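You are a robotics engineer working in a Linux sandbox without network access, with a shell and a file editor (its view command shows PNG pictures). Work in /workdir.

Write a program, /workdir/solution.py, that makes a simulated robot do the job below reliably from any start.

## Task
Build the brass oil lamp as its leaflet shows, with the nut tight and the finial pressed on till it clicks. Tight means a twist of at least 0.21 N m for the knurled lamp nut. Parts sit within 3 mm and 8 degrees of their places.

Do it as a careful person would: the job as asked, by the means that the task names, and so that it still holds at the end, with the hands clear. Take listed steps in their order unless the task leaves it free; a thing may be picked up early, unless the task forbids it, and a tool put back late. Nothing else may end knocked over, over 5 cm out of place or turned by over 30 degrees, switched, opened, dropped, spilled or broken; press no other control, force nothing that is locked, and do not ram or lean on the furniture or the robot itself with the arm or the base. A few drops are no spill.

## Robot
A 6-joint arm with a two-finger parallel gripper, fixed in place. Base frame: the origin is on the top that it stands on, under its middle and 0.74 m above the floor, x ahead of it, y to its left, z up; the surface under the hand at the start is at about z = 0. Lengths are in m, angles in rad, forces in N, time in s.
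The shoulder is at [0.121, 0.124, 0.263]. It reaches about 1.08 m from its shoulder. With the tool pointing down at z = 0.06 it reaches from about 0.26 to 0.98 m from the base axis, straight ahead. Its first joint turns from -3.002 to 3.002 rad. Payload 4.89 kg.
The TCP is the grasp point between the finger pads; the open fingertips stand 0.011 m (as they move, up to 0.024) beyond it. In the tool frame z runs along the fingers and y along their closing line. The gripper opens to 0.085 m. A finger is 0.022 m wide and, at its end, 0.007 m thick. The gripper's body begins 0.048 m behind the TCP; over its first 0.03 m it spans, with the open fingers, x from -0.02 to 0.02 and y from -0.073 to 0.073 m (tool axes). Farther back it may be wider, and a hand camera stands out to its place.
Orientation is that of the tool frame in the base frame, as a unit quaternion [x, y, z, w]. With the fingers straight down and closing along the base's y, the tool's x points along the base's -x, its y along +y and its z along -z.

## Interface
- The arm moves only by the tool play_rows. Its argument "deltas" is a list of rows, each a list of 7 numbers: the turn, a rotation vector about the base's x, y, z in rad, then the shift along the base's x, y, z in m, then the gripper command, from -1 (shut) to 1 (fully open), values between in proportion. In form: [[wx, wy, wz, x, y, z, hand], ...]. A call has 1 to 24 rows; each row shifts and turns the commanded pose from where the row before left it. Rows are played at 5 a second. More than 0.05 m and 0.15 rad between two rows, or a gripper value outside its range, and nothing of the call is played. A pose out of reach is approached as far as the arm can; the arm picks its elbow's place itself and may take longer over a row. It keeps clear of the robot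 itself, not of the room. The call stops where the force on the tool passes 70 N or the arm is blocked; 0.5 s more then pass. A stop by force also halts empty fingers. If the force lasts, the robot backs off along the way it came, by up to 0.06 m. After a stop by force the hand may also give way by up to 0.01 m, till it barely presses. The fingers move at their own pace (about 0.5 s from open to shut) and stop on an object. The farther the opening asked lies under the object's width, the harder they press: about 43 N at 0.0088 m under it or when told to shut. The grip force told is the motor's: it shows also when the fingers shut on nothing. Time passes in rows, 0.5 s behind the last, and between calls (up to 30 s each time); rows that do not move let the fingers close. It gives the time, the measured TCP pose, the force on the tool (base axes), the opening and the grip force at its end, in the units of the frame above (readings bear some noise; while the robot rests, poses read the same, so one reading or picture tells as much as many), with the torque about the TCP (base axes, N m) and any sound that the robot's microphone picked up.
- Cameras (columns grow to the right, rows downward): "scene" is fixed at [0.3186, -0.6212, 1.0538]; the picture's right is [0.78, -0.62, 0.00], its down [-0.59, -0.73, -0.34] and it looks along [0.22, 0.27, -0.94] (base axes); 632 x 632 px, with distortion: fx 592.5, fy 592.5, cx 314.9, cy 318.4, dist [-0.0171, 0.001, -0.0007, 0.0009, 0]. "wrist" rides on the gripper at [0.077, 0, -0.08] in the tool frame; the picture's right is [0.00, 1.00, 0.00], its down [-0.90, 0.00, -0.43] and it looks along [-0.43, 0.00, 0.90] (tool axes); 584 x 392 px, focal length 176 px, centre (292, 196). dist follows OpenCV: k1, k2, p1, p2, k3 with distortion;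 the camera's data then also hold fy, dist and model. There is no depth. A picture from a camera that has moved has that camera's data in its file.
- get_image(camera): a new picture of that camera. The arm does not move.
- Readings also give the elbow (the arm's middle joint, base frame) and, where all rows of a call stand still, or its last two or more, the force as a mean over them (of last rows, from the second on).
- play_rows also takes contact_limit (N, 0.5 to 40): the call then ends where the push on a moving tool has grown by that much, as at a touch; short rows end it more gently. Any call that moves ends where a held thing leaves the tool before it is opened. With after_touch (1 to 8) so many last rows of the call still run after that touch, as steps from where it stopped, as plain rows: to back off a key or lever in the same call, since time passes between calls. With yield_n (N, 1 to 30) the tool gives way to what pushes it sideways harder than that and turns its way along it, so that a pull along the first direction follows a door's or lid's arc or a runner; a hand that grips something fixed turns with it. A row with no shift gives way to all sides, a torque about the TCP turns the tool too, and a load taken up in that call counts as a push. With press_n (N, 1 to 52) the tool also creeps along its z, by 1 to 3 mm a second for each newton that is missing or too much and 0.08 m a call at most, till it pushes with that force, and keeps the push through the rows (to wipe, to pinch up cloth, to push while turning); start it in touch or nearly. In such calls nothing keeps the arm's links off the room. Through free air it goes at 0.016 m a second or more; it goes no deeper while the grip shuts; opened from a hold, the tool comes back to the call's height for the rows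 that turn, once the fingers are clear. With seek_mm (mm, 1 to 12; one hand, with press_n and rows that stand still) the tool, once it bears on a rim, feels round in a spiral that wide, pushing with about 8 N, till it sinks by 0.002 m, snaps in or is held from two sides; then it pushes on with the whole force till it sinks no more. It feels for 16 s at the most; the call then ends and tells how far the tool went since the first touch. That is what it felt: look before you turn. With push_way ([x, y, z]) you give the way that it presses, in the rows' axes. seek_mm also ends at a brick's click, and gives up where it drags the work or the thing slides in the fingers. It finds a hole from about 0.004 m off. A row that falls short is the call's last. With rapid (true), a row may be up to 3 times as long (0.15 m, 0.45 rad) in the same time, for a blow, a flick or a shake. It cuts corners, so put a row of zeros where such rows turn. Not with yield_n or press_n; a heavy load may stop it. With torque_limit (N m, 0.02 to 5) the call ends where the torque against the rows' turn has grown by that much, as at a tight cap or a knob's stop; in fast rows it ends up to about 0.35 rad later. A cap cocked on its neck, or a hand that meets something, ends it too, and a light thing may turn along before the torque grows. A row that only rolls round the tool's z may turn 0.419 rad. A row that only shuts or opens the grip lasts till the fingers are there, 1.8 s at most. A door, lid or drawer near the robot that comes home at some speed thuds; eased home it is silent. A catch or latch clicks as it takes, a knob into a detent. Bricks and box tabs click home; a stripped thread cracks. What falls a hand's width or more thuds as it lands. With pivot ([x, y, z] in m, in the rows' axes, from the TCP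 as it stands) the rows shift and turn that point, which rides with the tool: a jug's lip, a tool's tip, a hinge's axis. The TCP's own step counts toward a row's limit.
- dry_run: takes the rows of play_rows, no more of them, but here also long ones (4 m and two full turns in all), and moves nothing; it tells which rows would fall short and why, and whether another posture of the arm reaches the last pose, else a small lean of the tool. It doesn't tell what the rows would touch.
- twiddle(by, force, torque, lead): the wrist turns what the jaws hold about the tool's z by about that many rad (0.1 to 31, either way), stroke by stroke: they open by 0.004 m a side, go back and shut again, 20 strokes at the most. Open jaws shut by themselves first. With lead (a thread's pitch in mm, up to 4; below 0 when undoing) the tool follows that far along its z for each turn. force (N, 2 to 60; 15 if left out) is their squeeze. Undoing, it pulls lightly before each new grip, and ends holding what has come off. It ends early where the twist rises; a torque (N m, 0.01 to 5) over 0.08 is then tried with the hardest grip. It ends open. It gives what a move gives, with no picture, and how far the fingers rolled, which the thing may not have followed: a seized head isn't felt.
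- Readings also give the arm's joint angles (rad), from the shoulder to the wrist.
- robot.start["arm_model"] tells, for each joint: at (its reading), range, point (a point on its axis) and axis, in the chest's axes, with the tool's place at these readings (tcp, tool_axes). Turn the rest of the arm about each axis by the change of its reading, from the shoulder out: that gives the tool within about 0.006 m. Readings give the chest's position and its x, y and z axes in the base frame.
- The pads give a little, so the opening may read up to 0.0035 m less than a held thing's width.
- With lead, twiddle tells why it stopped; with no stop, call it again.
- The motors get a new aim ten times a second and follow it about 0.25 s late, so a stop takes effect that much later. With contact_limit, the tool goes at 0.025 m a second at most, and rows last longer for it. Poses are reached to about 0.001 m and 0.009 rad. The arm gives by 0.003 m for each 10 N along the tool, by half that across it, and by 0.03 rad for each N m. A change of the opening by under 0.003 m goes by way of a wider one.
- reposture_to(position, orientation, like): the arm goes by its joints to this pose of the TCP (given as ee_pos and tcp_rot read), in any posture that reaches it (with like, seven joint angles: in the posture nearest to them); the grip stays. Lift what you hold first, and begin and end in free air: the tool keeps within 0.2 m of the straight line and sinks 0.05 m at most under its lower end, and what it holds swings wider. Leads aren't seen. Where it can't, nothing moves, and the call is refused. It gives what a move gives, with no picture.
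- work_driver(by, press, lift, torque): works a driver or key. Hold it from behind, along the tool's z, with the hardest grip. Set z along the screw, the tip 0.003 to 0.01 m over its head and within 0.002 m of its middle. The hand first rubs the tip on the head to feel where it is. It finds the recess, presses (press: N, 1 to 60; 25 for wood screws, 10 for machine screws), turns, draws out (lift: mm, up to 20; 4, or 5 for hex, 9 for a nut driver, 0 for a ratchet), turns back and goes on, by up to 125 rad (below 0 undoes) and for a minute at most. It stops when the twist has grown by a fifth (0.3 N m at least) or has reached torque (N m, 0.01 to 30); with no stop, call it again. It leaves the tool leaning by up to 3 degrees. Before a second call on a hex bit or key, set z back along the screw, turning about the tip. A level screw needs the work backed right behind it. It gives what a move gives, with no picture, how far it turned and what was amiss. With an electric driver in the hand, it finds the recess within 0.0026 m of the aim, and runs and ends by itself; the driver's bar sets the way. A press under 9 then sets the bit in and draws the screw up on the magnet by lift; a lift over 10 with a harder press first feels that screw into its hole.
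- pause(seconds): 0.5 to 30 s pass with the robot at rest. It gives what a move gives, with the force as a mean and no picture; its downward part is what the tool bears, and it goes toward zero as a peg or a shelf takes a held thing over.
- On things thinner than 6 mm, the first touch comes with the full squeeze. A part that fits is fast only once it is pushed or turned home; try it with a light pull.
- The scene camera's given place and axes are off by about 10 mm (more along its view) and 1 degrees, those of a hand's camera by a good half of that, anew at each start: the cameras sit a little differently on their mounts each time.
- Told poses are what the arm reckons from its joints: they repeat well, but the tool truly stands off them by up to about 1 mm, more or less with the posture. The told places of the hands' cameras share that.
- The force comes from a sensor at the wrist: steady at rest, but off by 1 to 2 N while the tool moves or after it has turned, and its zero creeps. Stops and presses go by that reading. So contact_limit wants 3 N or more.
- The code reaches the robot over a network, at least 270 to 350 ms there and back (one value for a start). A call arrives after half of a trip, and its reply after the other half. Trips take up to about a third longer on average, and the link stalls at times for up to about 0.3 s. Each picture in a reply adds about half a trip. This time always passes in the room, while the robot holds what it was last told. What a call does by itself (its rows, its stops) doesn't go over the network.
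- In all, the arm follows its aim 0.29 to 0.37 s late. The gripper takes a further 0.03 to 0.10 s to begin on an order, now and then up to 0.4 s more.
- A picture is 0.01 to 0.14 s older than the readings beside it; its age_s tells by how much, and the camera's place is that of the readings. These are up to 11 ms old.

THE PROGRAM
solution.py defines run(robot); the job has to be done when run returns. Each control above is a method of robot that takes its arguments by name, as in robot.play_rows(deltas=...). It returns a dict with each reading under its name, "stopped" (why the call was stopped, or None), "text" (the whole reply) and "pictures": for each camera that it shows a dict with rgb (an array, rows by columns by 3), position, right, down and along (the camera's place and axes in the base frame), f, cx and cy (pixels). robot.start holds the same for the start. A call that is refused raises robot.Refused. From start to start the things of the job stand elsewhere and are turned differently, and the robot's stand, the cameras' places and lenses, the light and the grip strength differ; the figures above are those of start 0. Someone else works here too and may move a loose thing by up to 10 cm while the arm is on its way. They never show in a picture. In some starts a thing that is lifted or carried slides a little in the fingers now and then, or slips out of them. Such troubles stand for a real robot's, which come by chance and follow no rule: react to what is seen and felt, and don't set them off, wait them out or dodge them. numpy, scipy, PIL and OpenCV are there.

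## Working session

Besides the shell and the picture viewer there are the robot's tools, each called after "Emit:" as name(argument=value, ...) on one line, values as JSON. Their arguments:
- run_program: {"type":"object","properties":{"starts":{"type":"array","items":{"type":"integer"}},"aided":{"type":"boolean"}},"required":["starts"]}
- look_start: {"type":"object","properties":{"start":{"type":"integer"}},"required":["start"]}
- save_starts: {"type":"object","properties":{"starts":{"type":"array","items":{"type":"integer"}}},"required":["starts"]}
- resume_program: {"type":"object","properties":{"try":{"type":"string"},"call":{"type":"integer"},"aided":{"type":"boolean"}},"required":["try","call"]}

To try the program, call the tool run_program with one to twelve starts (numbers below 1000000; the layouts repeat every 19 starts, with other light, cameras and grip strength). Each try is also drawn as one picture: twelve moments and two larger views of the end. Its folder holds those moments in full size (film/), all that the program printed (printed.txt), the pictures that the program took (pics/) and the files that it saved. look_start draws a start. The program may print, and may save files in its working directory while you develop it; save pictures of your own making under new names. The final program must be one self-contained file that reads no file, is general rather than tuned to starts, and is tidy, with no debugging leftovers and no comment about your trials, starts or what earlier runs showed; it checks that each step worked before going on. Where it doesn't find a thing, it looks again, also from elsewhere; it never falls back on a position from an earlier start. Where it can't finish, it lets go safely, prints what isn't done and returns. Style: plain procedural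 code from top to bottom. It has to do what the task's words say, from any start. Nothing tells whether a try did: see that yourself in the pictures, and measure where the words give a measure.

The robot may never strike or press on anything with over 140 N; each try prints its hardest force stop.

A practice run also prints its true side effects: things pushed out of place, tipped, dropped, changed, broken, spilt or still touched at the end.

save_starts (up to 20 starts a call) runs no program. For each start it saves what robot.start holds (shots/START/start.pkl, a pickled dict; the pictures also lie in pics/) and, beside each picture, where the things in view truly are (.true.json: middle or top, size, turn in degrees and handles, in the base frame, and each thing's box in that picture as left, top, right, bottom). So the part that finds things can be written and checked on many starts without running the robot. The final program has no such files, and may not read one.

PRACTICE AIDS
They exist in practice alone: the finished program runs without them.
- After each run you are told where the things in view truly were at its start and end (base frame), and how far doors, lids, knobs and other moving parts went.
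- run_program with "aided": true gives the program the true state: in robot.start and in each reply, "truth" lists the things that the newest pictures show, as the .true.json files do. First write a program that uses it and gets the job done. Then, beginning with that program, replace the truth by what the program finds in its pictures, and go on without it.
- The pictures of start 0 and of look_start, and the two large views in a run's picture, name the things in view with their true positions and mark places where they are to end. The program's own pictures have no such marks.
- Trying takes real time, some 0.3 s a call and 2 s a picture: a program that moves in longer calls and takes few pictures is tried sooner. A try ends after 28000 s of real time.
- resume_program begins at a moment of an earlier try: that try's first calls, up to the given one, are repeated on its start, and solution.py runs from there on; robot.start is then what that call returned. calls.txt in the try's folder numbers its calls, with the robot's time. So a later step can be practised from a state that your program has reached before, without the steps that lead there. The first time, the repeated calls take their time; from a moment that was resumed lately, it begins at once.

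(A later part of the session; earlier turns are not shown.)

```bash
cd /workdir && cat src/c_job.py
```

```text
# ---------------------------------------------------------------- looking round

CAMERA = np.array([0.077, 0.0, -0.08])
SURVEY = [(-0.25, -0.12, 0.0), (-0.25, 0.12, 1.6), (0.05, 0.0, -1.6), (0.05, -0.2, 1.6), (0.35, -0.17, 0.0),
          (0.3, 0.03, 1.6), (0.42, 0.2, -0.8)]


def facing_robot(point):
    return np.arctan2(*(SHOULDER - point)[1::-1])


def viewing_stances(point, distance, yaws, lean, slant):
    """Stances from which the camera sees the point from this distance, `slant` off the plumb line."""
    leans = np.full(len(yaws), lean)
    camera = point + distance * (np.sin(slant) * bearing(yaws) + np.cos(slant) * UP)
    return np.c_[camera - attitude(yaws, leans) @ CAMERA, yaws, leans]


def look_at(s, point, distance, turn, slant=0.25):
    """Take a view of a point, as near as the room allows to this distance and this turn from the robot's side."""
    yaws, choices = YAWS[::2], []
    for farther in (0, 0.04, 0.1, 0.2):
        for lean in (0, 0.35, 0.7):
            stances = viewing_stances(point, distance + farther, yaws, lean, slant + 0.6 * lean)
            costs = abs(wrap(yaws - facing_robot(point) - turn)) + 2 * lean + 10 * farther
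            costs += 100 * (clearance(s, stances, s.reply["grip_width"], s.held, s.load) < 0.02)
            choices.append((costs.min(), stances[costs.argmin()]))
    cost, stance = min(choices, key=lambda choice: choice[0])
    if cost < 100:
        travel(s, stance)
    return take_view(s)


def body(part, spare):
    shape = KINDS[part.kind]
    return part.place + np.vstack([(radius + spare) * COMPASS + height * UP for radius, height in shape.outline])


def screened(s, views):
    """The views with the leaflet, the robot's stand and the lamp blanked out."""
    lamp = [body(part, 0.004) for part in s.parts if not part.loose and s.rod is not None]
    return [hide(view, s.screens + lamp) for view in views]


def find_table(s):
    """Rise clear of the table, turn to where the scene camera looks, and look round from there for the mat."""
    scene = s.reply["pictures"]["scene"]
    middle = np.array(scene["position"]) - np.array(scene["along"]) * scene["position"][2] / scene["along"][2]
    start = to_polar(present_stance(s))
    shift(s, (0.4 - start[2]) * UP)
    views = []
    for turns in ((0,), (0.5, -0.5), (1, -1)):
        for turn in turns:
            swing = wrap(facing_robot(middle) + np.pi) + turn
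            travel(s, from_polar(np.array([[0.47, swing, 0.4, swing + np.pi, 0]]))[0], FULL_OPENING)
            views.append(take_view(s))
        if find_mat(s, views):
            furnish(s, views)
            return
    raise Trouble("the mat with the lamp's parts was not found")


def calibrate(s, views, names):
    """Learn where the camera truly sits from the holes of these parts, as seen from many sides."""
    parts = [part for part in identify(s, views, find_blobs(s, views), names)[0] if part and part.sightings]
    if len(parts) < 3:
        raise Trouble("too few parts were found")
    adjust(s, parts, calibrate=True)
    s.calibrated = True
    for view in views:
        correct(view, s.mount)


def survey(s):
    """Look over the whole table for the parts that are still needed, and for the lamp if its place isn't known."""
    if s.rod is None:
        shift(s, max(0.27 - tool_pose(s)[0][2], 0) * UP)
        s.posts = [(*s.mat_middle[:2], 0.42, ROD_TOP + 0.01)]
    scatter = s.random.uniform(-1, 1, (len(SURVEY), 3)) * [0.04, 0.03, 0.5] * s.calibrated
    views = [look_at(s, s.mat_middle + (x, y) @ s.mat_axes[:2], 0.36, turn) for x, y, turn in SURVEY + scatter]
    first = not s.calibrated
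    if first:
        calibrate(s, screened(s, views), [name for name in s.needed if name in PINS or KINDS[name].tint != "brass"])
        find_mat(s, [hide(view, []) for view in views])
        furnish(s, views)
    for closer in (False, True):
        names = s.needed + ["foot"] * (s.rod is None)
        parts, others = identify(s, screened(s, views), find_blobs(s, views), names)
        s.parts = [part for part in s.parts if not part.loose] + [part for part in parts if part and part.loose]
        if s.rod is None:
            large = [place for tint, place, radius in others if radius > 0.05 and not in_other_kit(s, place)]
            if parts[-1] is None and not large:
                raise Trouble("the lamp's foot was not found")
            move_lamp(s, parts[-1].place if parts[-1] else large[0])
        s.posts = [(*place[:2], radius + 0.004, 0.06 if in_other_kit(s, place) else 0.03) for _, place, radius in others]
        s.unknown = [blob for blob in others if in_other_kit(s, blob[1]) < 1]
        if closer or (all(parts) and not first):
            return
        if first:
            views += close_calibration(s, views)
        if not all(parts):
            views += [look_at(s, place, 0.2, turn) for _, place, _ in s.unknown[:4] for turn in (-0.8, 0.8)]


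def close_calibration(s, views):
    """Refine the camera's mount by going round the part with a hole that lies most open. Returns the new views."""
    holed = [part for part in s.parts if part.loose and KINDS[part.kind].hole]
    turns = np.array([-2.2, -1.1, 0, 1.1, 2.2])
    part = max(holed, key=lambda part: np.minimum(clearance(s, viewing_stances(
        part.place, 0.16, facing_robot(part.place) + turns, 0, 0.4), FULL_OPENING), 0.025).sum())
    close = [look_at(s, part.place, 0.16, turn, slant) for turn, slant in zip(turns, (0.4, 0.1, 0.6, 0.1, 0.4))]
    calibrate(s, screened(s, views + close), [part.kind for part in holed])
    return close


def move_lamp(s, place):
    """Note where the lamp stands."""
    s.rod = place * [1, 1, 0]
    change = s.rod - s.parts[0].place
    for part in s.parts:
        if not part.loose:
            part.place = part.place + change


def measure_rod(s):
    """Measure the rod's end from three sides, searching the table if it isn't there. Returns the views."""
    for attempt in range(3):
        views = [look_at(s, s.rod + ROD_TOP * UP, 0.135, turn + 0.5 * attempt, 0.65) for turn in (-2, -0.3, 1.6)]
        place, answers = match_rod(s, views, s.rod, 0.02)
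        if np.median(answers) > ROD_SEEN:
            move_lamp(s, place)
            return views
        s.rod = None
        survey(s)
    raise Trouble("the lamp's rod was not found")


def measure_pins(s, tier):
    """Learn how a tier is turned from the pins that are still bare."""
    cups = [part for part in s.parts if part.kind == "cup" and not part.loose and part.place[2] > tier.place[2]]
    for _ in range(3):
        views = [hide(view, [body(cup, 0.004) for cup in cups]) for view in measure_rod(s)]
        tier.angle, clearness = pin_angle(views, tier.kind, tier.place)
        if clearness > 0.3:
            return
    raise Trouble(f"the pins of the {tier.kind} were not found")


def bare_pins(s, tier):
    count, radius = PINS[tier.kind]
    pins = tier.place + PLATE * UP + radius * bearing(tier.angle + 2 * np.pi * np.arange(count) / count)
    return [pin for pin in pins if not any(part.kind == "cup" and np.linalg.norm(part.place - pin) < 0.02 for part in s.parts)]


# ---------------------------------------------------------------- taking and putting down

def merit(gap, lean):
    return min(gap, 0.005) + 0.1 * min(gap, 0.02) - 0.002 * lean


def plan(s, part, seats, entry, leans):
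    """The room, stance for taking, stance for setting and seat of the best way to bring the part to one of the seats."""
    width = KINDS[part.kind].width
    takes = best_holds(s, part, part.place, width + 0.016, [0.03, 0.08], leans)
    ways = [(min(take[0], put[0]), take[1], put[1], seat) for seat in seats
            for take, put in zip(takes, best_holds(s, part, seat, width + 0.008, [0.02, 0.05, entry + 0.035], leans))]
    return max(ways, key=lambda way: merit(way[0], way[1][4]))


def open_places(s, part):
    """The three places in the middle of the table that are farthest from all other things."""
    places = s.mat_middle + block((-0.2, -0.28, 0), (0.2, 0.04, 0), 0.02) @ s.mat_axes
    things = [(*other.place[:2], KINDS[other.kind].radius + 0.04 * (not other.loose), 0)
              for other in s.parts if other is not part] + s.posts
    room = np.min([np.linalg.norm(places[:, :2] - (x, y), axis=1) - radius for x, y, radius, _ in things], 0)
    chosen = []
    for _ in range(3):
        chosen.append(places[room.argmax()])
        room[np.linalg.norm(places - chosen[-1], axis=1) < 0.08] = -1
    return chosen


def locate(s, part, hold):
    """Measure a part from two heights with the hand turned as it will hold it. Returns the stance for holding it."""
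    shape = KINDS[part.kind]
    steep = viewing_stances(part.place + shape.height * UP, 0.15, hold[3:4], hold[4], max(0.3, hold[4] - 0.2))
    free = clearance(s, steep, shape.width + 0.016)[0] > 0.01
    travel(s, steep[0] if free else raised(hold, 0.08), shape.width + 0.016)
    views = screened(s, [take_view(s)])
    known = [(*other.place[:2], KINDS[other.kind].radius, 0) for other in s.parts] + s.posts
    for _, place, size in find_blobs(s, views):
        strange = all(np.hypot(place[0] - x, place[1] - y) > radius + 0.012 for x, y, radius, _ in known)
        if strange and size > 0.009 and np.linalg.norm(place - part.place) < 0.08:
            s.posts.append((*place[:2], size, 0.034))
            raise Trouble(f"something has been moved near the {part.kind}")
    for second in (False, True):
        score, place, part.sightings = examine(s, [hide(view, []) for view in views], part.kind, part.place, 0.003 if second else 0.012)
        if score < LIKE_ENOUGH or not part.sightings:
            raise Trouble(f"the {part.kind} is not where it was")
        part.place = place
        adjust(s, [part])
        hold = holding_stances(part.kind, part.place, hold[3:4], hold[4])[0]
        if not second:
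            travel(s, raised(hold, 0.045))
            views.append(take_view(s))
    return hold


def offset_in_view(s, view, name, place):
    """How many pixels off its supposed place a part between the fingers shows; None where that can't be made out."""
    offset, answer = match_mark(view, name, place, 0.008) if has_mark(name) else (None, 0.0)
    if answer > MARK_SEEN:
        return offset
    offset, answer = match_outline(s, view, name, place, 0.008)
    return offset if answer > 0.25 else None


def pick(s, part, hold):
    """Take a part and note where it is in the hand. The first squeeze may roll it a little: a hand that leans far
    can't see by how much, so it lets go, measures again and takes the part anew."""
    shape = KINDS[part.kind]
    for last in (False, True):
        hold = locate(s, part, hold)
        if not shift(s, hold[:3] - tool_pose(s)[0], contact_limit=6):
            raise Trouble(f"the fingers met something at the {part.kind}")
        leaning = hold[4] > np.radians(20)
        before = None if leaning else offset_in_view(s, take_view(s), part.kind, part.place)
        set_fingers(s, shape.width + 0.003)
        set_fingers(s, 0)
        if abs(s.reply["grip_width"] - shape.width + 0.001) > 0.0055:
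            raise Trouble(f"the fingers did not close on the {part.kind}")
        if last or not leaning:
            view = take_view(s)
            after = offset_in_view(s, view, part.kind, part.place)
            if before is not None and after is not None and np.linalg.norm(after - before) < 5:
                part.place = displaced(view, part.place, mark_height(part.kind), after - before)
                break
            if last:
                break
        set_fingers(s, shape.width + 0.016)
        shift(s, 0.06 * UP)
    position, axes = tool_pose(s)
    s.held, s.taken_at, s.width = part, hold, s.reply["grip_width"]
    s.grip = axes.T @ (part.place - position) * [1, 0, 1]
    s.load = s.grip + (body(part, 0.001)[::3] - part.place) @ axes
    s.offset = offset_in_view(s, view, part.kind, position + axes @ s.grip)
    if not shift(s, 0.08 * UP):
        raise Trouble(f"the {part.kind} could not be lifted")


def check_grip(s):
    """Make sure that the part still is in the hand as it was taken."""
    if s.reply["grip_width"] < s.width - 0.006:
        raise Trouble(f"the {s.held.kind} has slipped out of the fingers")
    position, axes = tool_pose(s)
    offset = offset_in_view(s, take_view(s), s.held.kind, position + axes @ s.grip)
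    if offset is not None and s.offset is not None and np.linalg.norm(offset - s.offset) > s.slack:
        s.slack += 1
        raise Trouble(f"the {s.held.kind} has slid in the fingers")


def stance_for(s, place, like):
    """The stance, turned like the given one, in which the held part is at this place."""
    return np.r_[place - attitude(like[3], like[4]) @ s.grip, like[3:]]


def let_go(s, place, rise):
    set_fingers(s, KINDS[s.held.kind].width + 0.008)
    s.held.place = place
    s.held = s.load = None
    shift(s, rise * UP)


def put_down(s, place, like):
    """Set the held part on the table."""
    goal = stance_for(s, place, like)
    travel(s, raised(goal, 0.06))
    shift(s, -0.064 * UP, step=0.005, contact_limit=4)
    let_go(s, place, 0.08)


def back_off(s):
    """After a mishap: draw the hand up and away, and put what it still holds back where it came from."""
    holding = s.held is not None and s.reply["grip_width"] > 0.012
    if not holding:
        s.held = s.load = None
        set_fingers(s, min(s.reply["grip_width"] + 0.012, FULL_OPENING))
    position = tool_pose(s)[0]
    at_lamp = s.rod is not None and np.linalg.norm((position - s.rod)[:2]) < 0.1
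    shift(s, max((ROD_TOP + 0.07 if at_lamp else 0.12) - position[2], 0) * UP, contact_limit=10)
    if holding:
        put_down(s, s.held.place, s.taken_at)
    return holding


# ---------------------------------------------------------------- setting parts on the lamp

THREAD_START, THREAD_PITCH, TIGHT_TWIST = 0.183, 1.25, 0.3
FINIAL_SEAT = 0.191


def resting_force(s):
    play(s, [np.zeros(6)] * 3)
    return np.array(s.reply.get("mean force", s.reply["wrist_force"]))


def push_down(s, height, limit, aside=(0, 0)):
    """Go down to this height of the TCP, slowly at the end, unless something resists; tell whether it did."""
    way = np.r_[aside, height - tool_pose(s)[0][2]]
    slow = min(abs(way[2]), 0.016) / max(abs(way[2]), 1e-6)
    fast_rows, slow_rows = int((1 - slow) * abs(way[2]) / 0.01 + 0.99), int(slow * abs(way[2]) / 0.002) + 1
    rows = [np.r_[0, 0, 0, (1 - slow) * way / max(fast_rows, 1)]] * fast_rows + [np.r_[0, 0, 0, slow * way / slow_rows]] * slow_rows
    resisted = not play(s, rows, contact_limit=limit)
    s.heard += str(s.reply.get("heard") or "")
    if s.reply["grip_width"] < s.width - 0.006:
        raise Trouble(f"the {s.held.kind} has slipped out of the fingers")
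    return resisted


def thread(s, goal, entry):
    """Get the held part onto a rod or pin whose top is `entry` above its goal. Where it bears on that top, the side
    force tells which way to correct. Returns the force with the part hanging free."""
    aim = goal.copy()
    for attempt in range(8):
        settle(s, raised(aim, entry + 0.004))
        free = resting_force(s)
        check_grip(s)
        for limit in (4, 6):
            push_down(s, goal[2] + max(entry - 0.01, -0.004), limit)
            if tool_pose(s)[0][2] < goal[2] + entry - 0.0055 or "snap" in s.heard:
                return free
        side = (resting_force(s) - free)[:2]
        shift(s, 0.007 * UP)
        if np.linalg.norm(side) > 1 and attempt < 4:
            aim[:2] += 0.0012 * unit(side)
        else:
            aim[:2] = goal[:2] + 0.002 * bearing(2.4 * attempt)[:2]
    raise Trouble(f"the {s.held.kind} does not go on")


def lower(s, goal, free, onto_seat=True):
    """Slide a threaded part down to its goal, giving way to side forces, and feel that it sits there."""
    for limit in (4, 5, 6, 8, 10):
        side = (resting_force(s) - free)[:2]
        resisted = push_down(s, goal[2] - 0.004 * onto_seat, limit, np.clip(0.00015 * side, -0.001, 0.001))
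        if onto_seat and not resisted:
            raise Trouble(f"the {s.held.kind} finds no seat")
        if tool_pose(s)[0][2] < goal[2] + 0.0025:
            return
    raise Trouble(f"the {s.held.kind} does not go down to its seat")


def bring(s, name, seats, entry, leans=LEANS):
    """Take such a part and hold it above the one of the seats that suits best. Returns that seat and its stance."""
    for _ in range(2):
        parts = [part for part in s.parts if part.loose and part.kind == name]
        if not parts:
            raise Trouble(f"no {name} was found")
        part = max(parts, key=lambda part: np.linalg.norm(part.place - SHOULDER))
        room, take, put, seat = plan(s, part, seats, entry, leans)
        if room > 0.001:
            break
        room, take, put, place = plan(s, part, open_places(s, part), 0.04, LEANS)
        if room < 0:
            raise Trouble(f"there is no room to take the {name}")
        pick(s, part, take)
        put_down(s, place, put)
    else:
        raise Trouble(f"there is no room to set the {name}")
    pick(s, part, take)
    goal = stance_for(s, seat, put)
    travel(s, raised(goal, entry + 0.03))
    s.heard = ""
    return seat, goal


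def leave(s, seat, entry):
    """Let go of the part on the lamp and draw the hand up."""
    part = s.held
    part.loose = False
    s.needed.remove(part.kind)
    let_go(s, seat, max(entry + 0.02, 0.05))
    return part


def stack(s, name):
    """Slide a part down the rod onto the parts below it."""
    top = max((part for part in s.parts if not part.loose and part.kind != "cup"), key=lambda part: part.place[2])
    seat = top.place + KINDS[top.kind].height * UP
    # Between the small tier's cups there is no room for the fingers: the bead slides the last bit by itself.
    short = 0.014 * (top.kind == "small tier")
    entry = ROD_TOP - seat[2] - short
    goal = bring(s, name, [seat + short * UP], entry)[1]
    lower(s, goal, thread(s, goal, entry), onto_seat=not short)
    leave(s, seat, entry)


def set_cup(s, tier):
    """Set a cup on a bare pin of the tier and see that it stands there."""
    if tier.angle is None:
        measure_pins(s, tier)
    entry = PIN_TOP - PLATE
    seat, goal = bring(s, "cup", bare_pins(s, tier), entry)
    free = thread(s, goal, entry)
    if tool_pose(s)[0][2] > goal[2] + 0.002 or not s.reply["stopped"]:
        lower(s, goal, free)
    cup = leave(s, seat, entry)
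    for again in (False, True):
        view = look_at(s, seat + KINDS["cup"].height * UP, 0.2, 0.8) if again else take_view(s)
        offset, answer = match_mark(view, "cup", seat, 0.004)
        if answer > MARK_SEEN:
            return
    s.parts = [part for part in s.parts if part is not cup]
    s.needed.append("cup")
    raise Trouble("the cup does not stand on its pin")


def screw_nut(s):
    """Set the nut on the thread and run it down until the twist says that it is tight."""
    entry = ROD_TOP - THREAD_START
    seat, goal = bring(s, "nut", [s.rod + THREAD_START * UP], entry, LEANS[:1])
    lower(s, goal, thread(s, goal, entry))
    tight = False
    for _ in range(8):
        s.reply = s.robot.twiddle(by=12.6, force=15, lead=THREAD_PITCH, torque=TIGHT_TWIST)
        s.command = s.reply["grip_width"]
        tight = "torque asked for" in (s.reply["stopped"] or "")
        if s.reply["stopped"]:
            break
    sunk = goal[2] - tool_pose(s)[0][2]
    leave(s, seat - sunk * UP, entry)
    if not tight or sunk < 0.004:
        raise Trouble("the nut did not run down and tighten")


def press_finial(s):
    """Press the finial onto the end of the rod until it clicks."""
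    entry = ROD_TOP - FINIAL_SEAT
    seat, goal = bring(s, "finial", [s.rod + FINIAL_SEAT * UP], entry)
    thread(s, goal, entry)
    for limit in (8, 14, 22):
        push_down(s, goal[2] - 0.008, limit)
        if "snap" in s.heard:
            leave(s, seat, entry)
            return
    raise Trouble("the finial did not click")


# ---------------------------------------------------------------- the job

ORDER = (["collar", "large baluster", "large tier"] + ["cup"] * 6 + ["red bead", "small baluster", "small tier"]
         + ["cup"] * 4 + ["green bead", "blue disc", "nut", "finial"])


def add_part(s, name):
    """Do one step of the leaflet; after a mishap, look again and start the step anew."""
    count, s.slack, mishap = len(s.needed), 2.5, None
    tier = max((part for part in s.parts if part.kind in PINS and not part.loose), key=lambda part: part.place[2], default=None)
    for _ in range(8):
        try:
            if mishap:
                if not back_off(s):
                    survey(s)
                if "slid" not in mishap:
                    measure_rod(s) if name != "cup" else measure_pins(s, tier)
            if name == "cup":
                set_cup(s, tier)
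            elif name == "nut":
                screw_nut(s)
            elif name == "finial":
                press_finial(s)
            else:
                stack(s, name)
            return
        except Trouble as trouble:
            mishap = str(trouble)
            print(f"{name}: {mishap}")
            if len(s.needed) < count:
                break
    raise Trouble(mishap)


def run(robot):
    foot = SimpleNamespace(kind="foot", place=np.array([9.0, 0, 0]), loose=False)
    s = SimpleNamespace(robot=robot, reply=robot.start, command=FULL_OPENING, random=np.random.default_rng(0),
                        mount=np.zeros(6), calibrated=False, parts=[foot], posts=[], solids=[], screens=[], rod=None,
                        held=None, load=None, needed=list(ORDER))
    done = 0
    try:
        find_table(s)
        survey(s)
        measure_rod(s)
        for name in ORDER:
            add_part(s, name)
            done += 1
        travel(s, raised(present_stance(s), 0.06))
        print("The lamp is built.")
    except (Trouble, robot.Refused) as trouble:
        print(f"Stopped: {trouble}. Not done: {', '.join(ORDER[done:])}.")
        try:
            back_off(s)
        except (Trouble, robot.Refused) as further:
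            print(f"The hand could not be cleared: {further}.")
```

```bash
cd /workdir && cat src/b_eye.py
```

```text
# ---------------------------------------------------------------- pictures

LIKE_ENOUGH, ROD_SEEN = 0.42, 0.38
COMPASS = bearing(np.linspace(0, 2 * np.pi, 48, endpoint=False))


def ramp(values, low, high):
    return np.clip((values - low) / (high - low), 0, 1)


def project(view, points):
    local = (points - view.position) @ view.axes
    return view.centre + view.focal * local[..., :2] / np.maximum(local[..., 2:], 0.005)


def displaced(view, place, height, offset):
    """The place, on the same level, at which a mark `height` above it shows `offset` pixels away."""
    ray = view.axes @ np.r_[(project(view, place + height * UP) + offset - view.centre) / view.focal, 1]
    return view.position + ray * (place[2] + height - view.position[2]) / ray[2] - height * UP


def sample(image, pixels):
    grid = pixels.reshape(-1, pixels.shape[-2], 2).astype(np.float32)
    values = [cv2.remap(image, grid[first:first + 30000], None, cv2.INTER_LINEAR) for first in range(0, len(grid), 30000)]
    return np.concatenate(values).reshape(pixels.shape[:-1] + image.shape[2:])


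def correct(view, mount):
    """Put the camera where it truly sits: `mount` is its shift and turn from the told place, in its own axes."""
    view.position = view.told_position + view.told_axes @ mount[:3]
    view.axes = view.told_axes @ Rotation.from_rotvec(mount[3:]).as_matrix()


def hide(view, bodies):
    """Mark as unseen the pixels that the hand or one of these convex bodies covers."""
    view.seen = np.ones(view.rgb.shape[:2], np.float32)
    for points in view.hand + bodies:
        ahead = points[(points - view.position) @ view.axes[:, 2] > 0.02]
        if len(ahead) > 2:
            cv2.fillConvexPoly(view.seen, cv2.convexHull(project(view, ahead).round().astype(np.int32)), 0)
    return view


def make_view(s, picture):
    position, tool = tool_pose(s)
    y, z = s.reply["grip_width"] / 2, fingertip(s.reply["grip_width"])
    spare = 0.0 if s.calibrated else 0.008
    finger = [block(np.subtract(low, spare), np.add(high, spare), 1)
              for low, high in (((-0.012, y, -0.048), (0.012, y + 0.009, z)), ((-0.02, y, -0.06), (0.02, y + 0.032, z - 0.036)))]
    hand = finger + [piece * [1, -1, 1] for piece in finger] + [block((-0.02, -0.073, -0.07), (0.02, 0.073, -0.04), 1)]
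    axes = Rotation.from_matrix(np.stack([picture["right"], picture["down"], picture["along"]], 1)).as_matrix()
    rgb = cv2.GaussianBlur(picture["rgb"].astype(np.float32), (0, 0), 0.5)
    view = SimpleNamespace(rgb=rgb, logs=np.log(rgb + 8), told_position=np.array(picture["position"]), told_axes=axes,
                           focal=picture["f"], centre=np.array([picture["cx"], picture["cy"]]) - 0.5,
                           hand=[position + piece @ tool.T for piece in hand], masks={})
    correct(view, s.mount)
    return hide(view, [])


def take_view(s):
    return make_view(s, s.robot.get_image(camera="wrist")["pictures"]["wrist"])


def mask(s, view, tint):
    """How surely each pixel has this tint. Hues are reckoned from the table's wood; glare counts as brass."""
    if tint not in view.masks:
        warm, yellow = (-np.diff(view.logs, axis=2) - s.wood).transpose(2, 0, 1)
        if tint == "brass":
            share = np.maximum(ramp(yellow - warm, 0.08, 0.36) * ramp(warm, -0.6, -0.4), ramp(view.rgb[..., 1], 215, 245))
        elif tint == "red":
            share = ramp(warm - yellow, 0.25, 0.65)
        elif tint == "green":
            share = ramp(yellow - warm, 0.3, 0.8) * ramp(-warm, 0.4, 0.7)
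        else:
            share = ramp(-warm - yellow, 0.65, 1.1)
        view.masks[tint] = share.astype(np.float32)
    return view.masks[tint]


def slide(view, image, pixels, normals, weights, reach, cap):
    """Slide a closed curve over an image to where it answers best; return that shift and the answer.

    The answer is a weighted sum of the image just inside, on and just outside the curve."""
    seen = sample(view.seen, pixels[None])[0] > 0.99
    if seen.mean() < 0.4:
        return np.zeros(2), 0.0
    probes = pixels[seen] + np.array([-1.2, 0, 1.2])[:, None, None] * normals[seen]
    best = np.zeros(2)
    for span, step in ((min(reach, 25), 0.8), (0.8, 0.2), (0.15, 0.05)):
        shifts = best + block((-span, -span, 0), (span, span, 0), step)[:, :2]
        answers = np.clip(np.einsum("j,ijk->ik", weights, sample(image, shifts[:, None, None] + probes)), -cap, cap).mean(1)
        best = shifts[answers.argmax()]
    return best, float(answers.max()) / cap


def outward(pixels):
    """The normals of a closed curve."""
    tangents = np.roll(pixels, 1, 0) - np.roll(pixels, -1, 0)
    normals = unit(tangents[:, ::-1] * [1, -1] + 1e-9)
    return normals * np.sign((normals * (pixels - pixels.mean(0))).sum())


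def pixels_per_metre(view, point):
    return view.focal / max((point - view.position) @ view.axes[:, 2], 0.005)


def match_outline(s, view, name, place, reach):
    """How many pixels from `place` the outline of such a part fits, and how well (0 to 1)."""
    shape = KINDS[name]
    pixels = project(view, place + np.vstack([radius * COMPASS + height * UP for radius, height in shape.outline]))
    normals = COMPASS[:, :2]
    pixels = pixels[(pixels @ normals.T).argmax(0)] + 0.4 * normals
    return slide(view, mask(s, view, shape.tint), pixels, normals, [1, 0, -1], reach * pixels_per_metre(view, place), 1)


def match_mark(view, name, place, reach):
    """How many pixels from `place` the part's sharpest mark, its dark hole or a cup's bright rim, fits, and how well."""
    shape = KINDS[name]
    top = place + shape.height * UP
    radius, weights, cap = (HOLE_RADIUS, [-1, 0, 1], 1.5) if shape.hole else (RIM_RADIUS, [-0.5, 1, -0.5], 0.2)
    pixels = project(view, top + radius * COMPASS)
    light = view.logs.max(2) if shape.hole else np.ascontiguousarray(view.logs[..., 1])
    return slide(view, light, pixels, outward(pixels), weights, reach * pixels_per_metre(view, top), cap)


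def has_mark(name):
    return KINDS[name].hole or name == "cup"


def mark_height(name):
    return KINDS[name].height * (1 if has_mark(name) else 0.5)


def sight(s, view, name, place, reach):
    """Match such a part near `place`: its place in this view, how well its outline fits and how well its mark."""
    offset, outline = match_outline(s, view, name, place, reach)
    found = displaced(view, place, KINDS[name].height / 2, offset)
    offset, mark = match_mark(view, name, found, 0.003) if has_mark(name) else (None, 0.0)
    return displaced(view, found, KINDS[name].height, offset) if mark > MARK_SEEN else found, outline, mark


def adjust(s, parts, calibrate=False):
    """Fit the places of parts to their sightings, each a view and a pixel; the camera's mount too if asked."""
    index = np.array([number for number, part in enumerate(parts) for _ in part.sightings])
    views, pixels = zip(*(sighting for part in parts for sighting in part.sightings))
    marks = np.array([mark_height(part.kind) for part in parts])[index, None] * UP
    rays = (np.array(pixels) - views[0].centre) / views[0].focal
    noise = np.array([0.15 if KINDS[part.kind].hole else 0.4 for part in parts])[index, None] / views[0].focal
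    positions, axes = np.array([view.told_position for view in views]), np.array([view.told_axes for view in views])
    start = np.array([part.place for part in parts])

    def misfit(values):
        mount, places = s.mount + values[:6] * calibrate, start + values[6:].reshape(-1, 3)
        local = np.einsum("ni,nij->nj", places[index] + marks - positions, axes) - mount[:3]
        local = local @ Rotation.from_rotvec(mount[3:]).as_matrix()
        return np.r_[((local[:, :2] / local[:, 2:] - rays) / noise).ravel(), values[:6] / 0.02,
                     ((places - start) / [0.1, 0.1, 0.0006]).ravel()]

    values = least_squares(misfit, np.zeros(6 + start.size), loss="soft_l1", x_scale=0.001, max_nfev=60).x
    s.mount = s.mount + values[:6] * calibrate
    for part, change in zip(parts, values[6:].reshape(-1, 3)):
        part.place = part.place + change * [1, 1, 0]


# ---------------------------------------------------------------- the room

MAT_SIZE = np.array([0.732, 0.294])
LEAFLET_WIDTH, LEAFLET_LENGTH, LEAFLET_LEAN = 0.424, 0.3, np.radians(30)
STAND = ((-0.12, -0.225, 0), (0.165, 0.135, 0.105))


def mosaic(views, images, points):
    """The images at these points, blended in favour of steep views, and whether any view sees each point."""
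    total, weights = 0, 0
    for view, image in zip(views, images):
        pixels, steepness = project(view, points), unit(view.position - points)[..., 2]
        weight = (sample(view.seen, pixels) > 0.99) * (steepness > 0.45) * steepness ** 6
        total, weights = total + weight * sample(image, pixels), weights + weight
    return (total / np.maximum(weights, 1e-6)).astype(np.float32), weights > 0


def find_mat(s, views):
    """Fit the blue mat; keep its middle, its axes (x along it, away from the robot) and the hue of the wood round it."""
    cell = 0.008
    points = block((-1.3, -1.3, 0), (1.3, 1.3, 0), cell)
    points = points.reshape(int(np.sqrt(len(points))), -1, 3)
    plain = [(abs(view.logs @ np.float32([-1, 2, -1])) < 0.25).astype(np.float32) for view in views]
    seen, covered = mosaic(views, plain, points)
    blue = mosaic(views, [share * np.clip(view.logs[..., 2] - view.logs[..., 0], -0.6, 0.3)
                          for view, share in zip(views, plain)], points)[0]
    near = points[len(points) // 2 - 55:len(points) // 2 + 56, len(points) // 2 - 55:len(points) // 2 + 56]
    near = near - near[55, 55]
    best = (0.0, None, None)
    for angle in np.radians(np.arange(0, 180, 1.5)):
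        axes = np.array([bearing(angle), bearing(angle + np.pi / 2)])
        outside = (abs(near @ axes.T) - MAT_SIZE / 2).max(2)
        means, shares = [], []
        for band in ((outside < 0) & (outside > -0.05), (outside > 0) & (outside < 0.024)):
            kernel = (band / band.sum()).astype(np.float32)
            shares.append(cv2.filter2D(seen, -1, kernel, borderType=cv2.BORDER_CONSTANT))
            means.append(cv2.filter2D(blue, -1, kernel, borderType=cv2.BORDER_CONSTANT) / np.maximum(shares[-1], 1e-3))
        contrast = (means[0] - means[1]) * (np.minimum(*shares) > 0.4)
        if contrast.max() > best[0]:
            best = (contrast.max(), points.reshape(-1, 3)[contrast.argmax()], axes[0])
    contrast, middle, along = best
    if contrast < 0.2:
        return False
    along = along * np.sign(along @ (middle - SHOULDER))
    s.mat_middle, s.mat_axes = middle, np.array([along, np.cross(UP, along), UP])
    outside = (abs((points - middle) @ s.mat_axes[:2].T) - MAT_SIZE / 2).max(2)
    border = points[(outside > 0.01) & (outside < 0.08) & covered][:, None]
    s.wood = np.array([np.median(mosaic(views, [view.logs[..., k] - view.logs[..., k + 1] for view in views], border)[0])
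                       for k in (0, 1)])
    return True


def find_leaflet(s, views):
    """Fit the leaflet that leans beside the mat; turn the mat's y axis toward it. Returns its foot's middle and axes."""
    edge = block((-LEAFLET_WIDTH / 2, 0, 0), (LEAFLET_WIDTH / 2, 0, 0), 0.04)
    flank = block((LEAFLET_WIDTH / 2, 0, 0.02), (LEAFLET_WIDTH / 2, 0, 0.14), 0.03)
    inner = np.vstack([edge + 0.007 * UP, flank - [0.006, 0, 0], flank * [-1, 1, 1] + [0.006, 0, 0]])
    outer = np.vstack([edge - 0.009 * UP, flank + [0.008, 0, 0], flank * [-1, 1, 1] - [0.008, 0, 0]])
    best = (-np.inf, None, None, None)
    for side in (1, -1):
        origins = s.mat_middle + block((-0.16, 0.13, 0), (0.16, 0.25, 0), 0.007) * [1, side, 1] @ s.mat_axes
        for turn in np.radians(np.arange(-9, 9.1, 1.5)):
            along, back, _ = Rotation.from_rotvec(turn * UP).apply(s.mat_axes * [[1], [side], [1]])
            up = np.sin(LEAFLET_LEAN) * back + np.cos(LEAFLET_LEAN) * UP
            axes = np.array([along, np.cos(LEAFLET_LEAN) * back - np.sin(LEAFLET_LEAN) * UP, up])
            contrast = 0
            for view in views:
                paper, beside = (project(view, origins[:, None] + points @ axes) for points in (inner, outer))
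                step = (sample(view.logs, paper) - sample(view.logs, beside)).min(2)
                contrast = contrast + (np.clip(step, -0.3, 0.7) * sample(view.seen, paper) * sample(view.seen, beside)).sum(1)
            if contrast.max() > best[0]:
                best = (contrast.max(), origins[contrast.argmax()], axes, side)
    s.mat_axes[1] *= best[3]
    return best[1:3]


def furnish(s, views):
    """Set down what the arm must keep off: its stand, the leaflet, the wall behind it, the other kit with its leaflet
    beyond the mat's near end, and whatever stands in front of the table."""
    origin, axes = find_leaflet(s, [hide(view, []) for view in views])
    half, depth = LEAFLET_WIDTH / 2 + 0.012, LEAFLET_LENGTH * np.sin(LEAFLET_LEAN) + 0.03
    leaning = solid(axes, origin, (-half, -0.012, -1), (half, 1, 1))
    level = np.array([axes[0], unit(axes[1] * [1, 1, 0]), UP])
    upright = solid(level, origin, (-half, -0.02, -1), (half, depth, LEAFLET_LENGTH * np.cos(LEAFLET_LEAN) + 0.012))
    end, edge = MAT_SIZE / 2
    s.solids = [solid(np.eye(3), np.zeros(3), *STAND),
                (np.vstack([leaning[0][4], upright[0]]), np.r_[leaning[1][4], upright[1]]),
                solid(s.mat_axes, s.mat_middle, (-2, edge + 0.22, -1), (2, 2, 2)),
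                solid(s.mat_axes, s.mat_middle, (0, -2, -1), (2, -edge - 0.345, 2)),
                solid(s.mat_axes, s.mat_middle, (-2, -edge - 0.03, -1), (-end - 0.1, 2, 0.06)),
                solid(s.mat_axes, s.mat_middle, (-2, edge + 0.02, -1), (-end - 0.05, 2, 0.28))]
    s.screens = [origin + block((-half, 0, -0.008), (half, 0, LEAFLET_LENGTH + 0.01), 0.02) @ axes,
                 block(np.add(STAND[0], 0.07 * UP), STAND[1], 0.03)]


# ---------------------------------------------------------------- finding the parts

def in_other_kit(s, place):
    """How surely this place is among the things of the other kit, which stands beyond the mat's near end."""
    along, across = s.mat_axes[:2] @ (place - s.mat_middle)
    return ramp(-MAT_SIZE[0] / 2 - along, 0.03, 0.06) * (abs(across) < MAT_SIZE[1] / 2)


def find_blobs(s, views):
    """Tinted things on the table, as (tint, place, radius)."""
    cell = 0.002
    xs, ys = np.arange(-0.56, 0.72, cell), np.arange(-0.43, 0.36, cell)
    points = s.mat_middle + xs[None, :, None] * s.mat_axes[0] + ys[:, None, None] * s.mat_axes[1]
    blobs = []
    for tint in ("brass", "red", "green", "blue"):
        share = mosaic(views, [mask(s, view, tint) for view in views], points + 0.012 * UP)[0]
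        filled = (cv2.GaussianBlur(share, (0, 0), 1) > 0.45).astype(np.uint8)
        outlines = cv2.findContours(filled, cv2.RETR_EXTERNAL, cv2.CHAIN_APPROX_NONE)[0]
        depth = cv2.distanceTransform(cv2.drawContours(filled, outlines, -1, 1, -1), cv2.DIST_L2, 5)
        depth = cv2.GaussianBlur(depth, (0, 0), 0.7)
        while depth.max() * cell > 0.006:
            row, column = np.unravel_index(depth.argmax(), depth.shape)
            blobs.append((tint, points[row, column], depth[row, column] * cell + 0.001))
            cv2.circle(depth, (int(column), int(row)), int(depth[row, column] * 1.15 + 6), 0, -1)
    return blobs


def shows(view, name, place):
    """Whether such a part would be in plain sight in this view."""
    rim = project(view, place + 0.012 * UP + KINDS[name].radius * COMPASS)
    return unit(view.position - place)[2] > 0.5 and sample(view.seen, rim[None]).mean() > 0.75


def examine(s, views, name, place, reach):
    """Try such a part near `place`: how well it explains the views, its best place, and the views that show it well."""
    views = sorted((view for view in views if shows(view, name, place)), key=lambda view: np.linalg.norm(view.position - place))[:7]
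    if not views:
        return 0.0, place, []
    found, outlines, marks = (np.array(column) for column in zip(*(sight(s, view, name, place, reach) for view in views)))
    scales = np.array([pixels_per_metre(view, place) for view in views])
    scores = outlines + (0.6 * np.minimum(marks, 0.5) if has_mark(name) else 0.15)
    misses = np.linalg.norm(found[:, None] - found, axis=2) * scales
    agreement = np.exp(-0.5 * (misses / (1.5 if s.calibrated else 6)) ** 2) * scores * scales ** 2
    best = agreement[agreement.sum(1).argmax()]
    clear = (outlines > 0.25) & ((marks > MARK_SEEN) | (not has_mark(name))) & (best > 0.1 * scores * scales ** 2)
    return (best.sum() / (scales ** 2).sum(), np.average(found, 0, np.maximum(best, 1e-9)),
            [(view, project(view, point + mark_height(name) * UP)) for view, point, good in zip(views, found, clear) if good])


def identify(s, views, blobs, names):
    """Share the blobs out among the named parts. Returns a part or None for each name, and the blobs left over."""
    trials = {}
    for index, (tint, place, radius) in enumerate(blobs):
        for name in set(names):
            if KINDS[name].tint == tint and abs(radius - KINDS[name].radius) < 0.008 + 0.1 * radius:
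                score, found, sightings = examine(s, views, name, place, 0.005 if s.calibrated else 0.012)
                trials[name, index] = SimpleNamespace(kind=name, place=found, sightings=sightings, loose=name != "foot", angle=None,
                                                      score=score * (1 - in_other_kit(s, place)))
    scores = np.array([[trials[name, index].score if (name, index) in trials else 0 for index in range(len(blobs))]
                       + [LIKE_ENOUGH] * len(names) for name in names])
    chosen = linear_sum_assignment(scores, maximize=True)[1]
    return ([trials.get((name, index)) for name, index in zip(names, chosen)],
            [blob for index, blob in enumerate(blobs) if index not in chosen])


def rod_answers(s, view, places):
    """For each place: how well the rod's steel end fits there, grey within and with an edge all round."""
    rings = np.vstack([radius * COMPASS + (ROD_TOP - depth) * UP for radius, depth in ROD_END])
    hull = cv2.convexHull(project(view, places.mean(0) + rings).astype(np.float32))[:, 0]
    lengths = np.linalg.norm(hull - np.roll(hull, 1, 0), axis=1).cumsum()
    steps = np.linspace(0, lengths[-1], 60, endpoint=False)
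    pixels = np.stack([np.interp(steps, lengths, column, period=lengths[-1]) for column in hull.T], 1)
    normals, tips = outward(pixels), project(view, np.vstack([places, places.mean(0)]) + (ROD_TOP - 0.012) * UP)
    core, inside, outside = (sample(view.rgb, (tips[:-1] - tips[-1])[:, None] + pixels + step * normals) for step in (-2, -1, 1))
    edges = np.sqrt(np.linalg.norm(inside - outside, axis=2) / (20 + (inside + outside).mean(2)))
    grey = ramp(np.log((core[..., 2] + 8) / (core[..., 0] + 8)) + s.wood.sum(), -0.05, 0.15)
    return (edges * grey).mean(1)


def match_rod(s, views, place, reach):
    """The place near `place` at which the rod fits these views best, and how well it does in each."""
    for span, step in ((reach, 0.0006), (0.003, 0.0004), (0.0004, 0.0001)):
        places = place + block((-span, -span, 0), (span, span, 0), step)
        answers = np.array([rod_answers(s, view, places) for view in views])
        best = answers.sum(0).argmax()
        place = places[best]
    return place, answers[:, best]


def pin_angle(views, name, place):
    """The bearing of a tier's first pin, and how clearly it stands out. Pins are the spots on their circle that
    remain once the thin engraved lines are closed up."""
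    count, radius = PINS[name]
    angles = np.radians(np.arange(0, 360, 0.25))
    spots = 0
    for view in views:
        scale = pixels_per_metre(view, place) * 0.001
        smooth = cv2.morphologyEx(view.logs, cv2.MORPH_CLOSE, np.ones((3, 3), np.uint8))
        detail = np.linalg.norm(cv2.GaussianBlur(smooth, (0, 0), 0.7 * scale) - cv2.GaussianBlur(smooth, (0, 0), 3 * scale), axis=2)
        detail = cv2.GaussianBlur(np.minimum(detail, 0.4), (0, 0), 1.2 * scale)
        pixels = project(view, place + radius * bearing(angles) + np.linspace(PLATE + 0.002, PIN_TOP, 4)[:, None, None] * UP)
        spots = spots + ((sample(detail, pixels) - np.median(sample(detail, pixels))) * sample(view.seen, pixels)).mean(0)
    spots = spots.reshape(count, -1).mean(0)
    turns = wrap((angles[:len(spots)] - angles[spots.argmax()]) * count) / count
    peak = np.maximum(spots - (spots.max() + np.median(spots)) / 2, 0) * (abs(turns) < 0.006 / radius)
    rival = spots[abs(turns) > 0.009 / radius].max()
    return angles[spots.argmax()] + np.average(turns, weights=peak), 1 - rival / spots.max()
```

```bash
cd /workdir && cat src/dev.py tv.py sh.py lg.py rl.py; ls runs
```

```text
import json, pickle, os, time, functools, sys, traceback
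class Proxy:
    def __init__(s, robot, first=0):
        s._r=robot; s.start=robot.start; s.Refused=robot.Refused; s.n=first; s.f=open('log.jsonl','w'); s.tag=''; s.truth=None
    def __getattr__(s, name):
        def call(**kw):
            r=getattr(s._r,name)(**kw); s.n+=1
            if r.get('truth'): s.truth=r['truth']
            d={k:v for k,v in r.items() if k not in('pictures','text','chest position','chest axes','elbow')}
            if name not in('play_rows','get_image'): d['text']=r['text']
            fr=sys._getframe(1); tag=[]
            while fr and len(tag)<4:
                if fr.f_code.co_name not in('play','shift','take_view','wrapper','<listcomp>','run','_run','add_part'): tag.append(fr.f_code.co_name)
                if fr.f_code.co_name in('add_part','run'): break
                fr=fr.f_back
            if r.get('heard'): note('HEARD',r['heard'],tag)
            s.f.write(json.dumps(dict(n=s.n,call=name,tag=s.tag+':'+'<'.join(tag),kw={k:(np.sum(v,0).round(4).tolist()+[len(v)] if k=='deltas' else v) for k,v in kw.items()},r=d),default=str)+'\n'); s.f.flush()
            return r
        return call
PX=None
def note(*a):
    with open('notes.txt','a') as f: print(PX.n,*[np.round(x,2).tolist() if isinstance(x,(np.ndarray,float,np.floating)) else x for x in a],file=f)
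def save(s):
    st={k:v for k,v in vars(s).items() if k not in('robot','reply')}
    for p in st['parts']: p.sightings=[]
    pickle.dump(st,open(f'state{s.robot.n}.pkl','wb'))
def after(name,fn):
    g=globals(); f=g[name]
    @functools.wraps(f)
    def wrapper(*a,**k):
        r=f(*a,**k)
        try: fn(r,*a,**k)
        except Exception as e: note('devfail',name,repr(e))
        return r
    g[name]=wrapper
after('calibrate',lambda r,s,*a:note('mount',s.mount*1000))
after('survey',lambda r,s:note('survey',[(p.kind[:7],round(float(p.score),2)) for p in s.parts if p.loose and p.score<.7],'found',sum(p.loose for p in s.parts),'of',len(s.needed),'unknown',[(t,(p*1000).round().tolist()[:2],round(float(r)*1000)) for t,p,r in s.unknown]))
after('match_rod',lambda r,s,v,p,reach:note('  rod',(r[0]-p)[:2]*1000,r[1]))
after('measure_rod',lambda r,s:note('rod at',s.rod[:2]*1000))
after('pin_angle',lambda r,*a:note('pins',np.degrees(r[0]),r[1]))
after('plan',lambda r,s,part,*a:note('plan',part.kind,part.place[:2]*1000,'room',r[0]*1000,'lean',np.degrees(r[1][4]),'yaws',np.degrees([r[1][3],r[2][3]])))
after('locate',lambda r,s,part,h:note('  located',part.place[:2]*1000,'by',(r-h)[:2]*1000,len(part.sightings)))
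after('offset_in_view',lambda r,*a:note('  offset',r))
after('pick',lambda r,s,*a:note('  picked w',s.width*1000,'grip',s.grip*1000))
after('push_down',lambda r,s,h,l,*a:note('  push',l,r,'left',(tool_pose(s)[0][2]-h)*1000,'F',s.reply['wrist_force']))
_add=add_part
def add_part(s,name):
    s.robot.tag=name; save(s); note('==',name,'t',s.reply['time'],'cpu',round(time.process_time())); _add(s,name)
_print=print
def print(*a,**k):
    if 'file' not in k: note('PRINT',*a)
    _print(*a,**k)
_run=run
def run(robot):
    global PX
    cfg=json.load(open('/workdir/resume.json')) if robot.start['time']>1 else None
    PX=Proxy(robot,cfg['call'] if cfg else 0)
    if not cfg: return _run(PX)
    s=SimpleNamespace(**pickle.load(open(f"/workdir/runs/{cfg['try']}/state{cfg['call']}.pkl",'rb'))); s.robot=PX; s.reply=robot.start
    play(s,[np.zeros(6)])
    try:
        for name in ORDER[len(ORDER)-len(s.needed):][:cfg.get('steps',99)]: add_part(s,name)
    except Trouble as t: print('Stopped',t)
import pickle,time,os
exec(open('/workdir/src/a_arm.py').read()+open('/workdir/src/b_eye.py').read())
import rl,geo
np.set_printoptions(precision=2,suppress=True,linewidth=170)
TN={'collar':'collar','large baluster':'large bal','large tier':'large lamp','cup':'oil cup','red bead':'red en','small baluster':'small bal','small tier':'small lamp','green bead':'green','blue disc':'blue','nut':'nut','finial':'finial','foot':'foot'}
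def fresh(): return SimpleNamespace(mount=np.zeros(6),calibrated=False,screens=[])
def views_of(s,L):
    V=[]
    for l in L:
        if l['cam']=='wrist': s.reply=l['r']; V.append(make_view(s,l['pic'])); V[-1].tag=l['name']
    return V
def run_views(s,run):
    V=[]
    for o in rl.pics(run):
        if o['cam']=='wrist' and o['reply']: s.reply=o['reply']; v=make_view(s,rl.pic(o)); v.tag=o['tag']; v.n=o['n']; v.truth=o['truth']; v.reply=o['reply']; V.append(v)
    return V
def crop(v,p,half=40,k=4):
    u=np.round(project(v,p)); im=cv2.getRectSubPix(v.rgb,(2*half+1,2*half+1),tuple(map(float,u))); im=cv2.resize(im,None,fx=k,fy=k,interpolation=cv2.INTER_CUBIC).clip(0,255).astype(np.uint8)
    def dots(P,c=(0,255,255)):
        for q in np.atleast_2d(project(v,P)): cv2.circle(im,tuple(int(x) for x in np.round(((q-u+half+.5)*k-.5))),0,c,-1)
    return im,dots
P0=dict(zip(['green bead','blue disc','nut','collar','red bead','small baluster','large baluster','finial','large tier','small tier','foot'],[(.3668,-.2462),(.5426,-.1633),(.6596,-.0879),(.591,-.046),(.729,-.162),(.792,-.222),(.85,-.374),(.929,-.446),(.435,-.095),(.517,.095),(.617,-.26)]))
import sys,cv2
from rl import *
box=sys.argv[1].split(','); x0,y0,x1,y1=map(int,box[:4]); k=float(box[4]); ims=[]
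for a in sys.argv[2:]:
    run,ns=a.split(':'); P=pics(run.replace('/','_start'))
    for n in ns.split(','):
        lo,hi=(int(n.split('-')[0]),int(n.split('-')[-1]))
        for o in P:
            if lo<=o['n']<=hi:
                im=cv2.resize(pic(o)['rgb'][y0:y1,x0:x1],None,fx=k,fy=k,interpolation=cv2.INTER_CUBIC if k>1 else cv2.INTER_AREA);cv2.putText(im,f"{run} {o['n']} {o['tag'][:28]}",(3,12),0,.38,(0,255,255));ims.append(im)
sheet(ims)
import json,sys
a,b=int(sys.argv[2]),int(sys.argv[3]); key=sys.argv[4] if len(sys.argv)>4 else None
for l in open(f'/workdir/runs/{sys.argv[1]}/log.jsonl'):
    d=json.loads(l); r=d['r']
    if not a<=d['n']<=b: continue
    if d['call']=='get_image': print(d['n'],'pic',d['tag'],[(t['centre'],t['tilt']) for t in r.get('truth',[]) if key and key in t['name']][:3])
    else:
        kw=dict(d['kw']); dl=kw.pop('deltas',None)
        print(d['n'],r['time'],[round(x*1000,1) for x in dl[3:6]]+[dl[7]] if dl else d['call'],kw or '','p',[round(x*1000,1) for x in r['ee_pos']],'F',r.get('mean force',r['wrist_force']),'w',round(r['grip_width']*1000,1),(r['stopped'] or '')[:60],r.get('heard',''))
import json,os,numpy as np
from PIL import Image
def log(run): return [json.loads(l) for l in open(f'/workdir/runs/{run}/log.jsonl')]
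def pics(run):
    """list of dict(n,tag,cam,file,truth,reply)"""
    d=f'/workdir/runs/{run}/pics/'; F=sorted([f for f in os.listdir(d) if f.endswith('.png') and not f.startswith('000')],key=lambda f:int(f.split('_')[0]))
    out=[];last=None
    for e in log(run):
        if e['call']=='get_image': out.append(dict(n=e['n'],tag=e['tag'],cam=e['kw']['camera'],truth=e['r'].get('truth'),reply=last))
        else: last=e['r']
    F=F[len(F)-len(out):] if len(F)>=len(out) else F
    for o,f in zip(out,F): o['file']=d+f
    return [o for o in out if 'file' in o]
def pic(o):
    c=json.load(open(o['file'][:-4]+'.json')); c={k:np.array(v) if isinstance(v,list) else v for k,v in c.items()}
    c['rgb']=np.array(Image.open(o['file']).convert('RGB')); return c
def sheet(ims,name='a',W=1600):
    c=min(len(ims),max(1,W//ims[0].shape[1])); ims=list(ims)
    while len(ims)%c: ims.append(ims[0]*0)
    Image.fromarray(np.vstack([np.hstack(ims[k:k+c]) for k in range(0,len(ims),c)])).save(f'/workdir/v/{name}.png')
002_start0
003_start10
004_start0
005_start0
006_start4
007_start1
007_start11
007_start12
007_start13
007_start14
007_start16
007_start2
007_start3
007_start6
007_start9
008_start1
008_start11
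008_start13
008_start6
008_start9
009_start0
010_start0
011_start0
012_start0
013_start0
014_start0
015_start1
016_start1
016_start2
016_start3
016_start4
```

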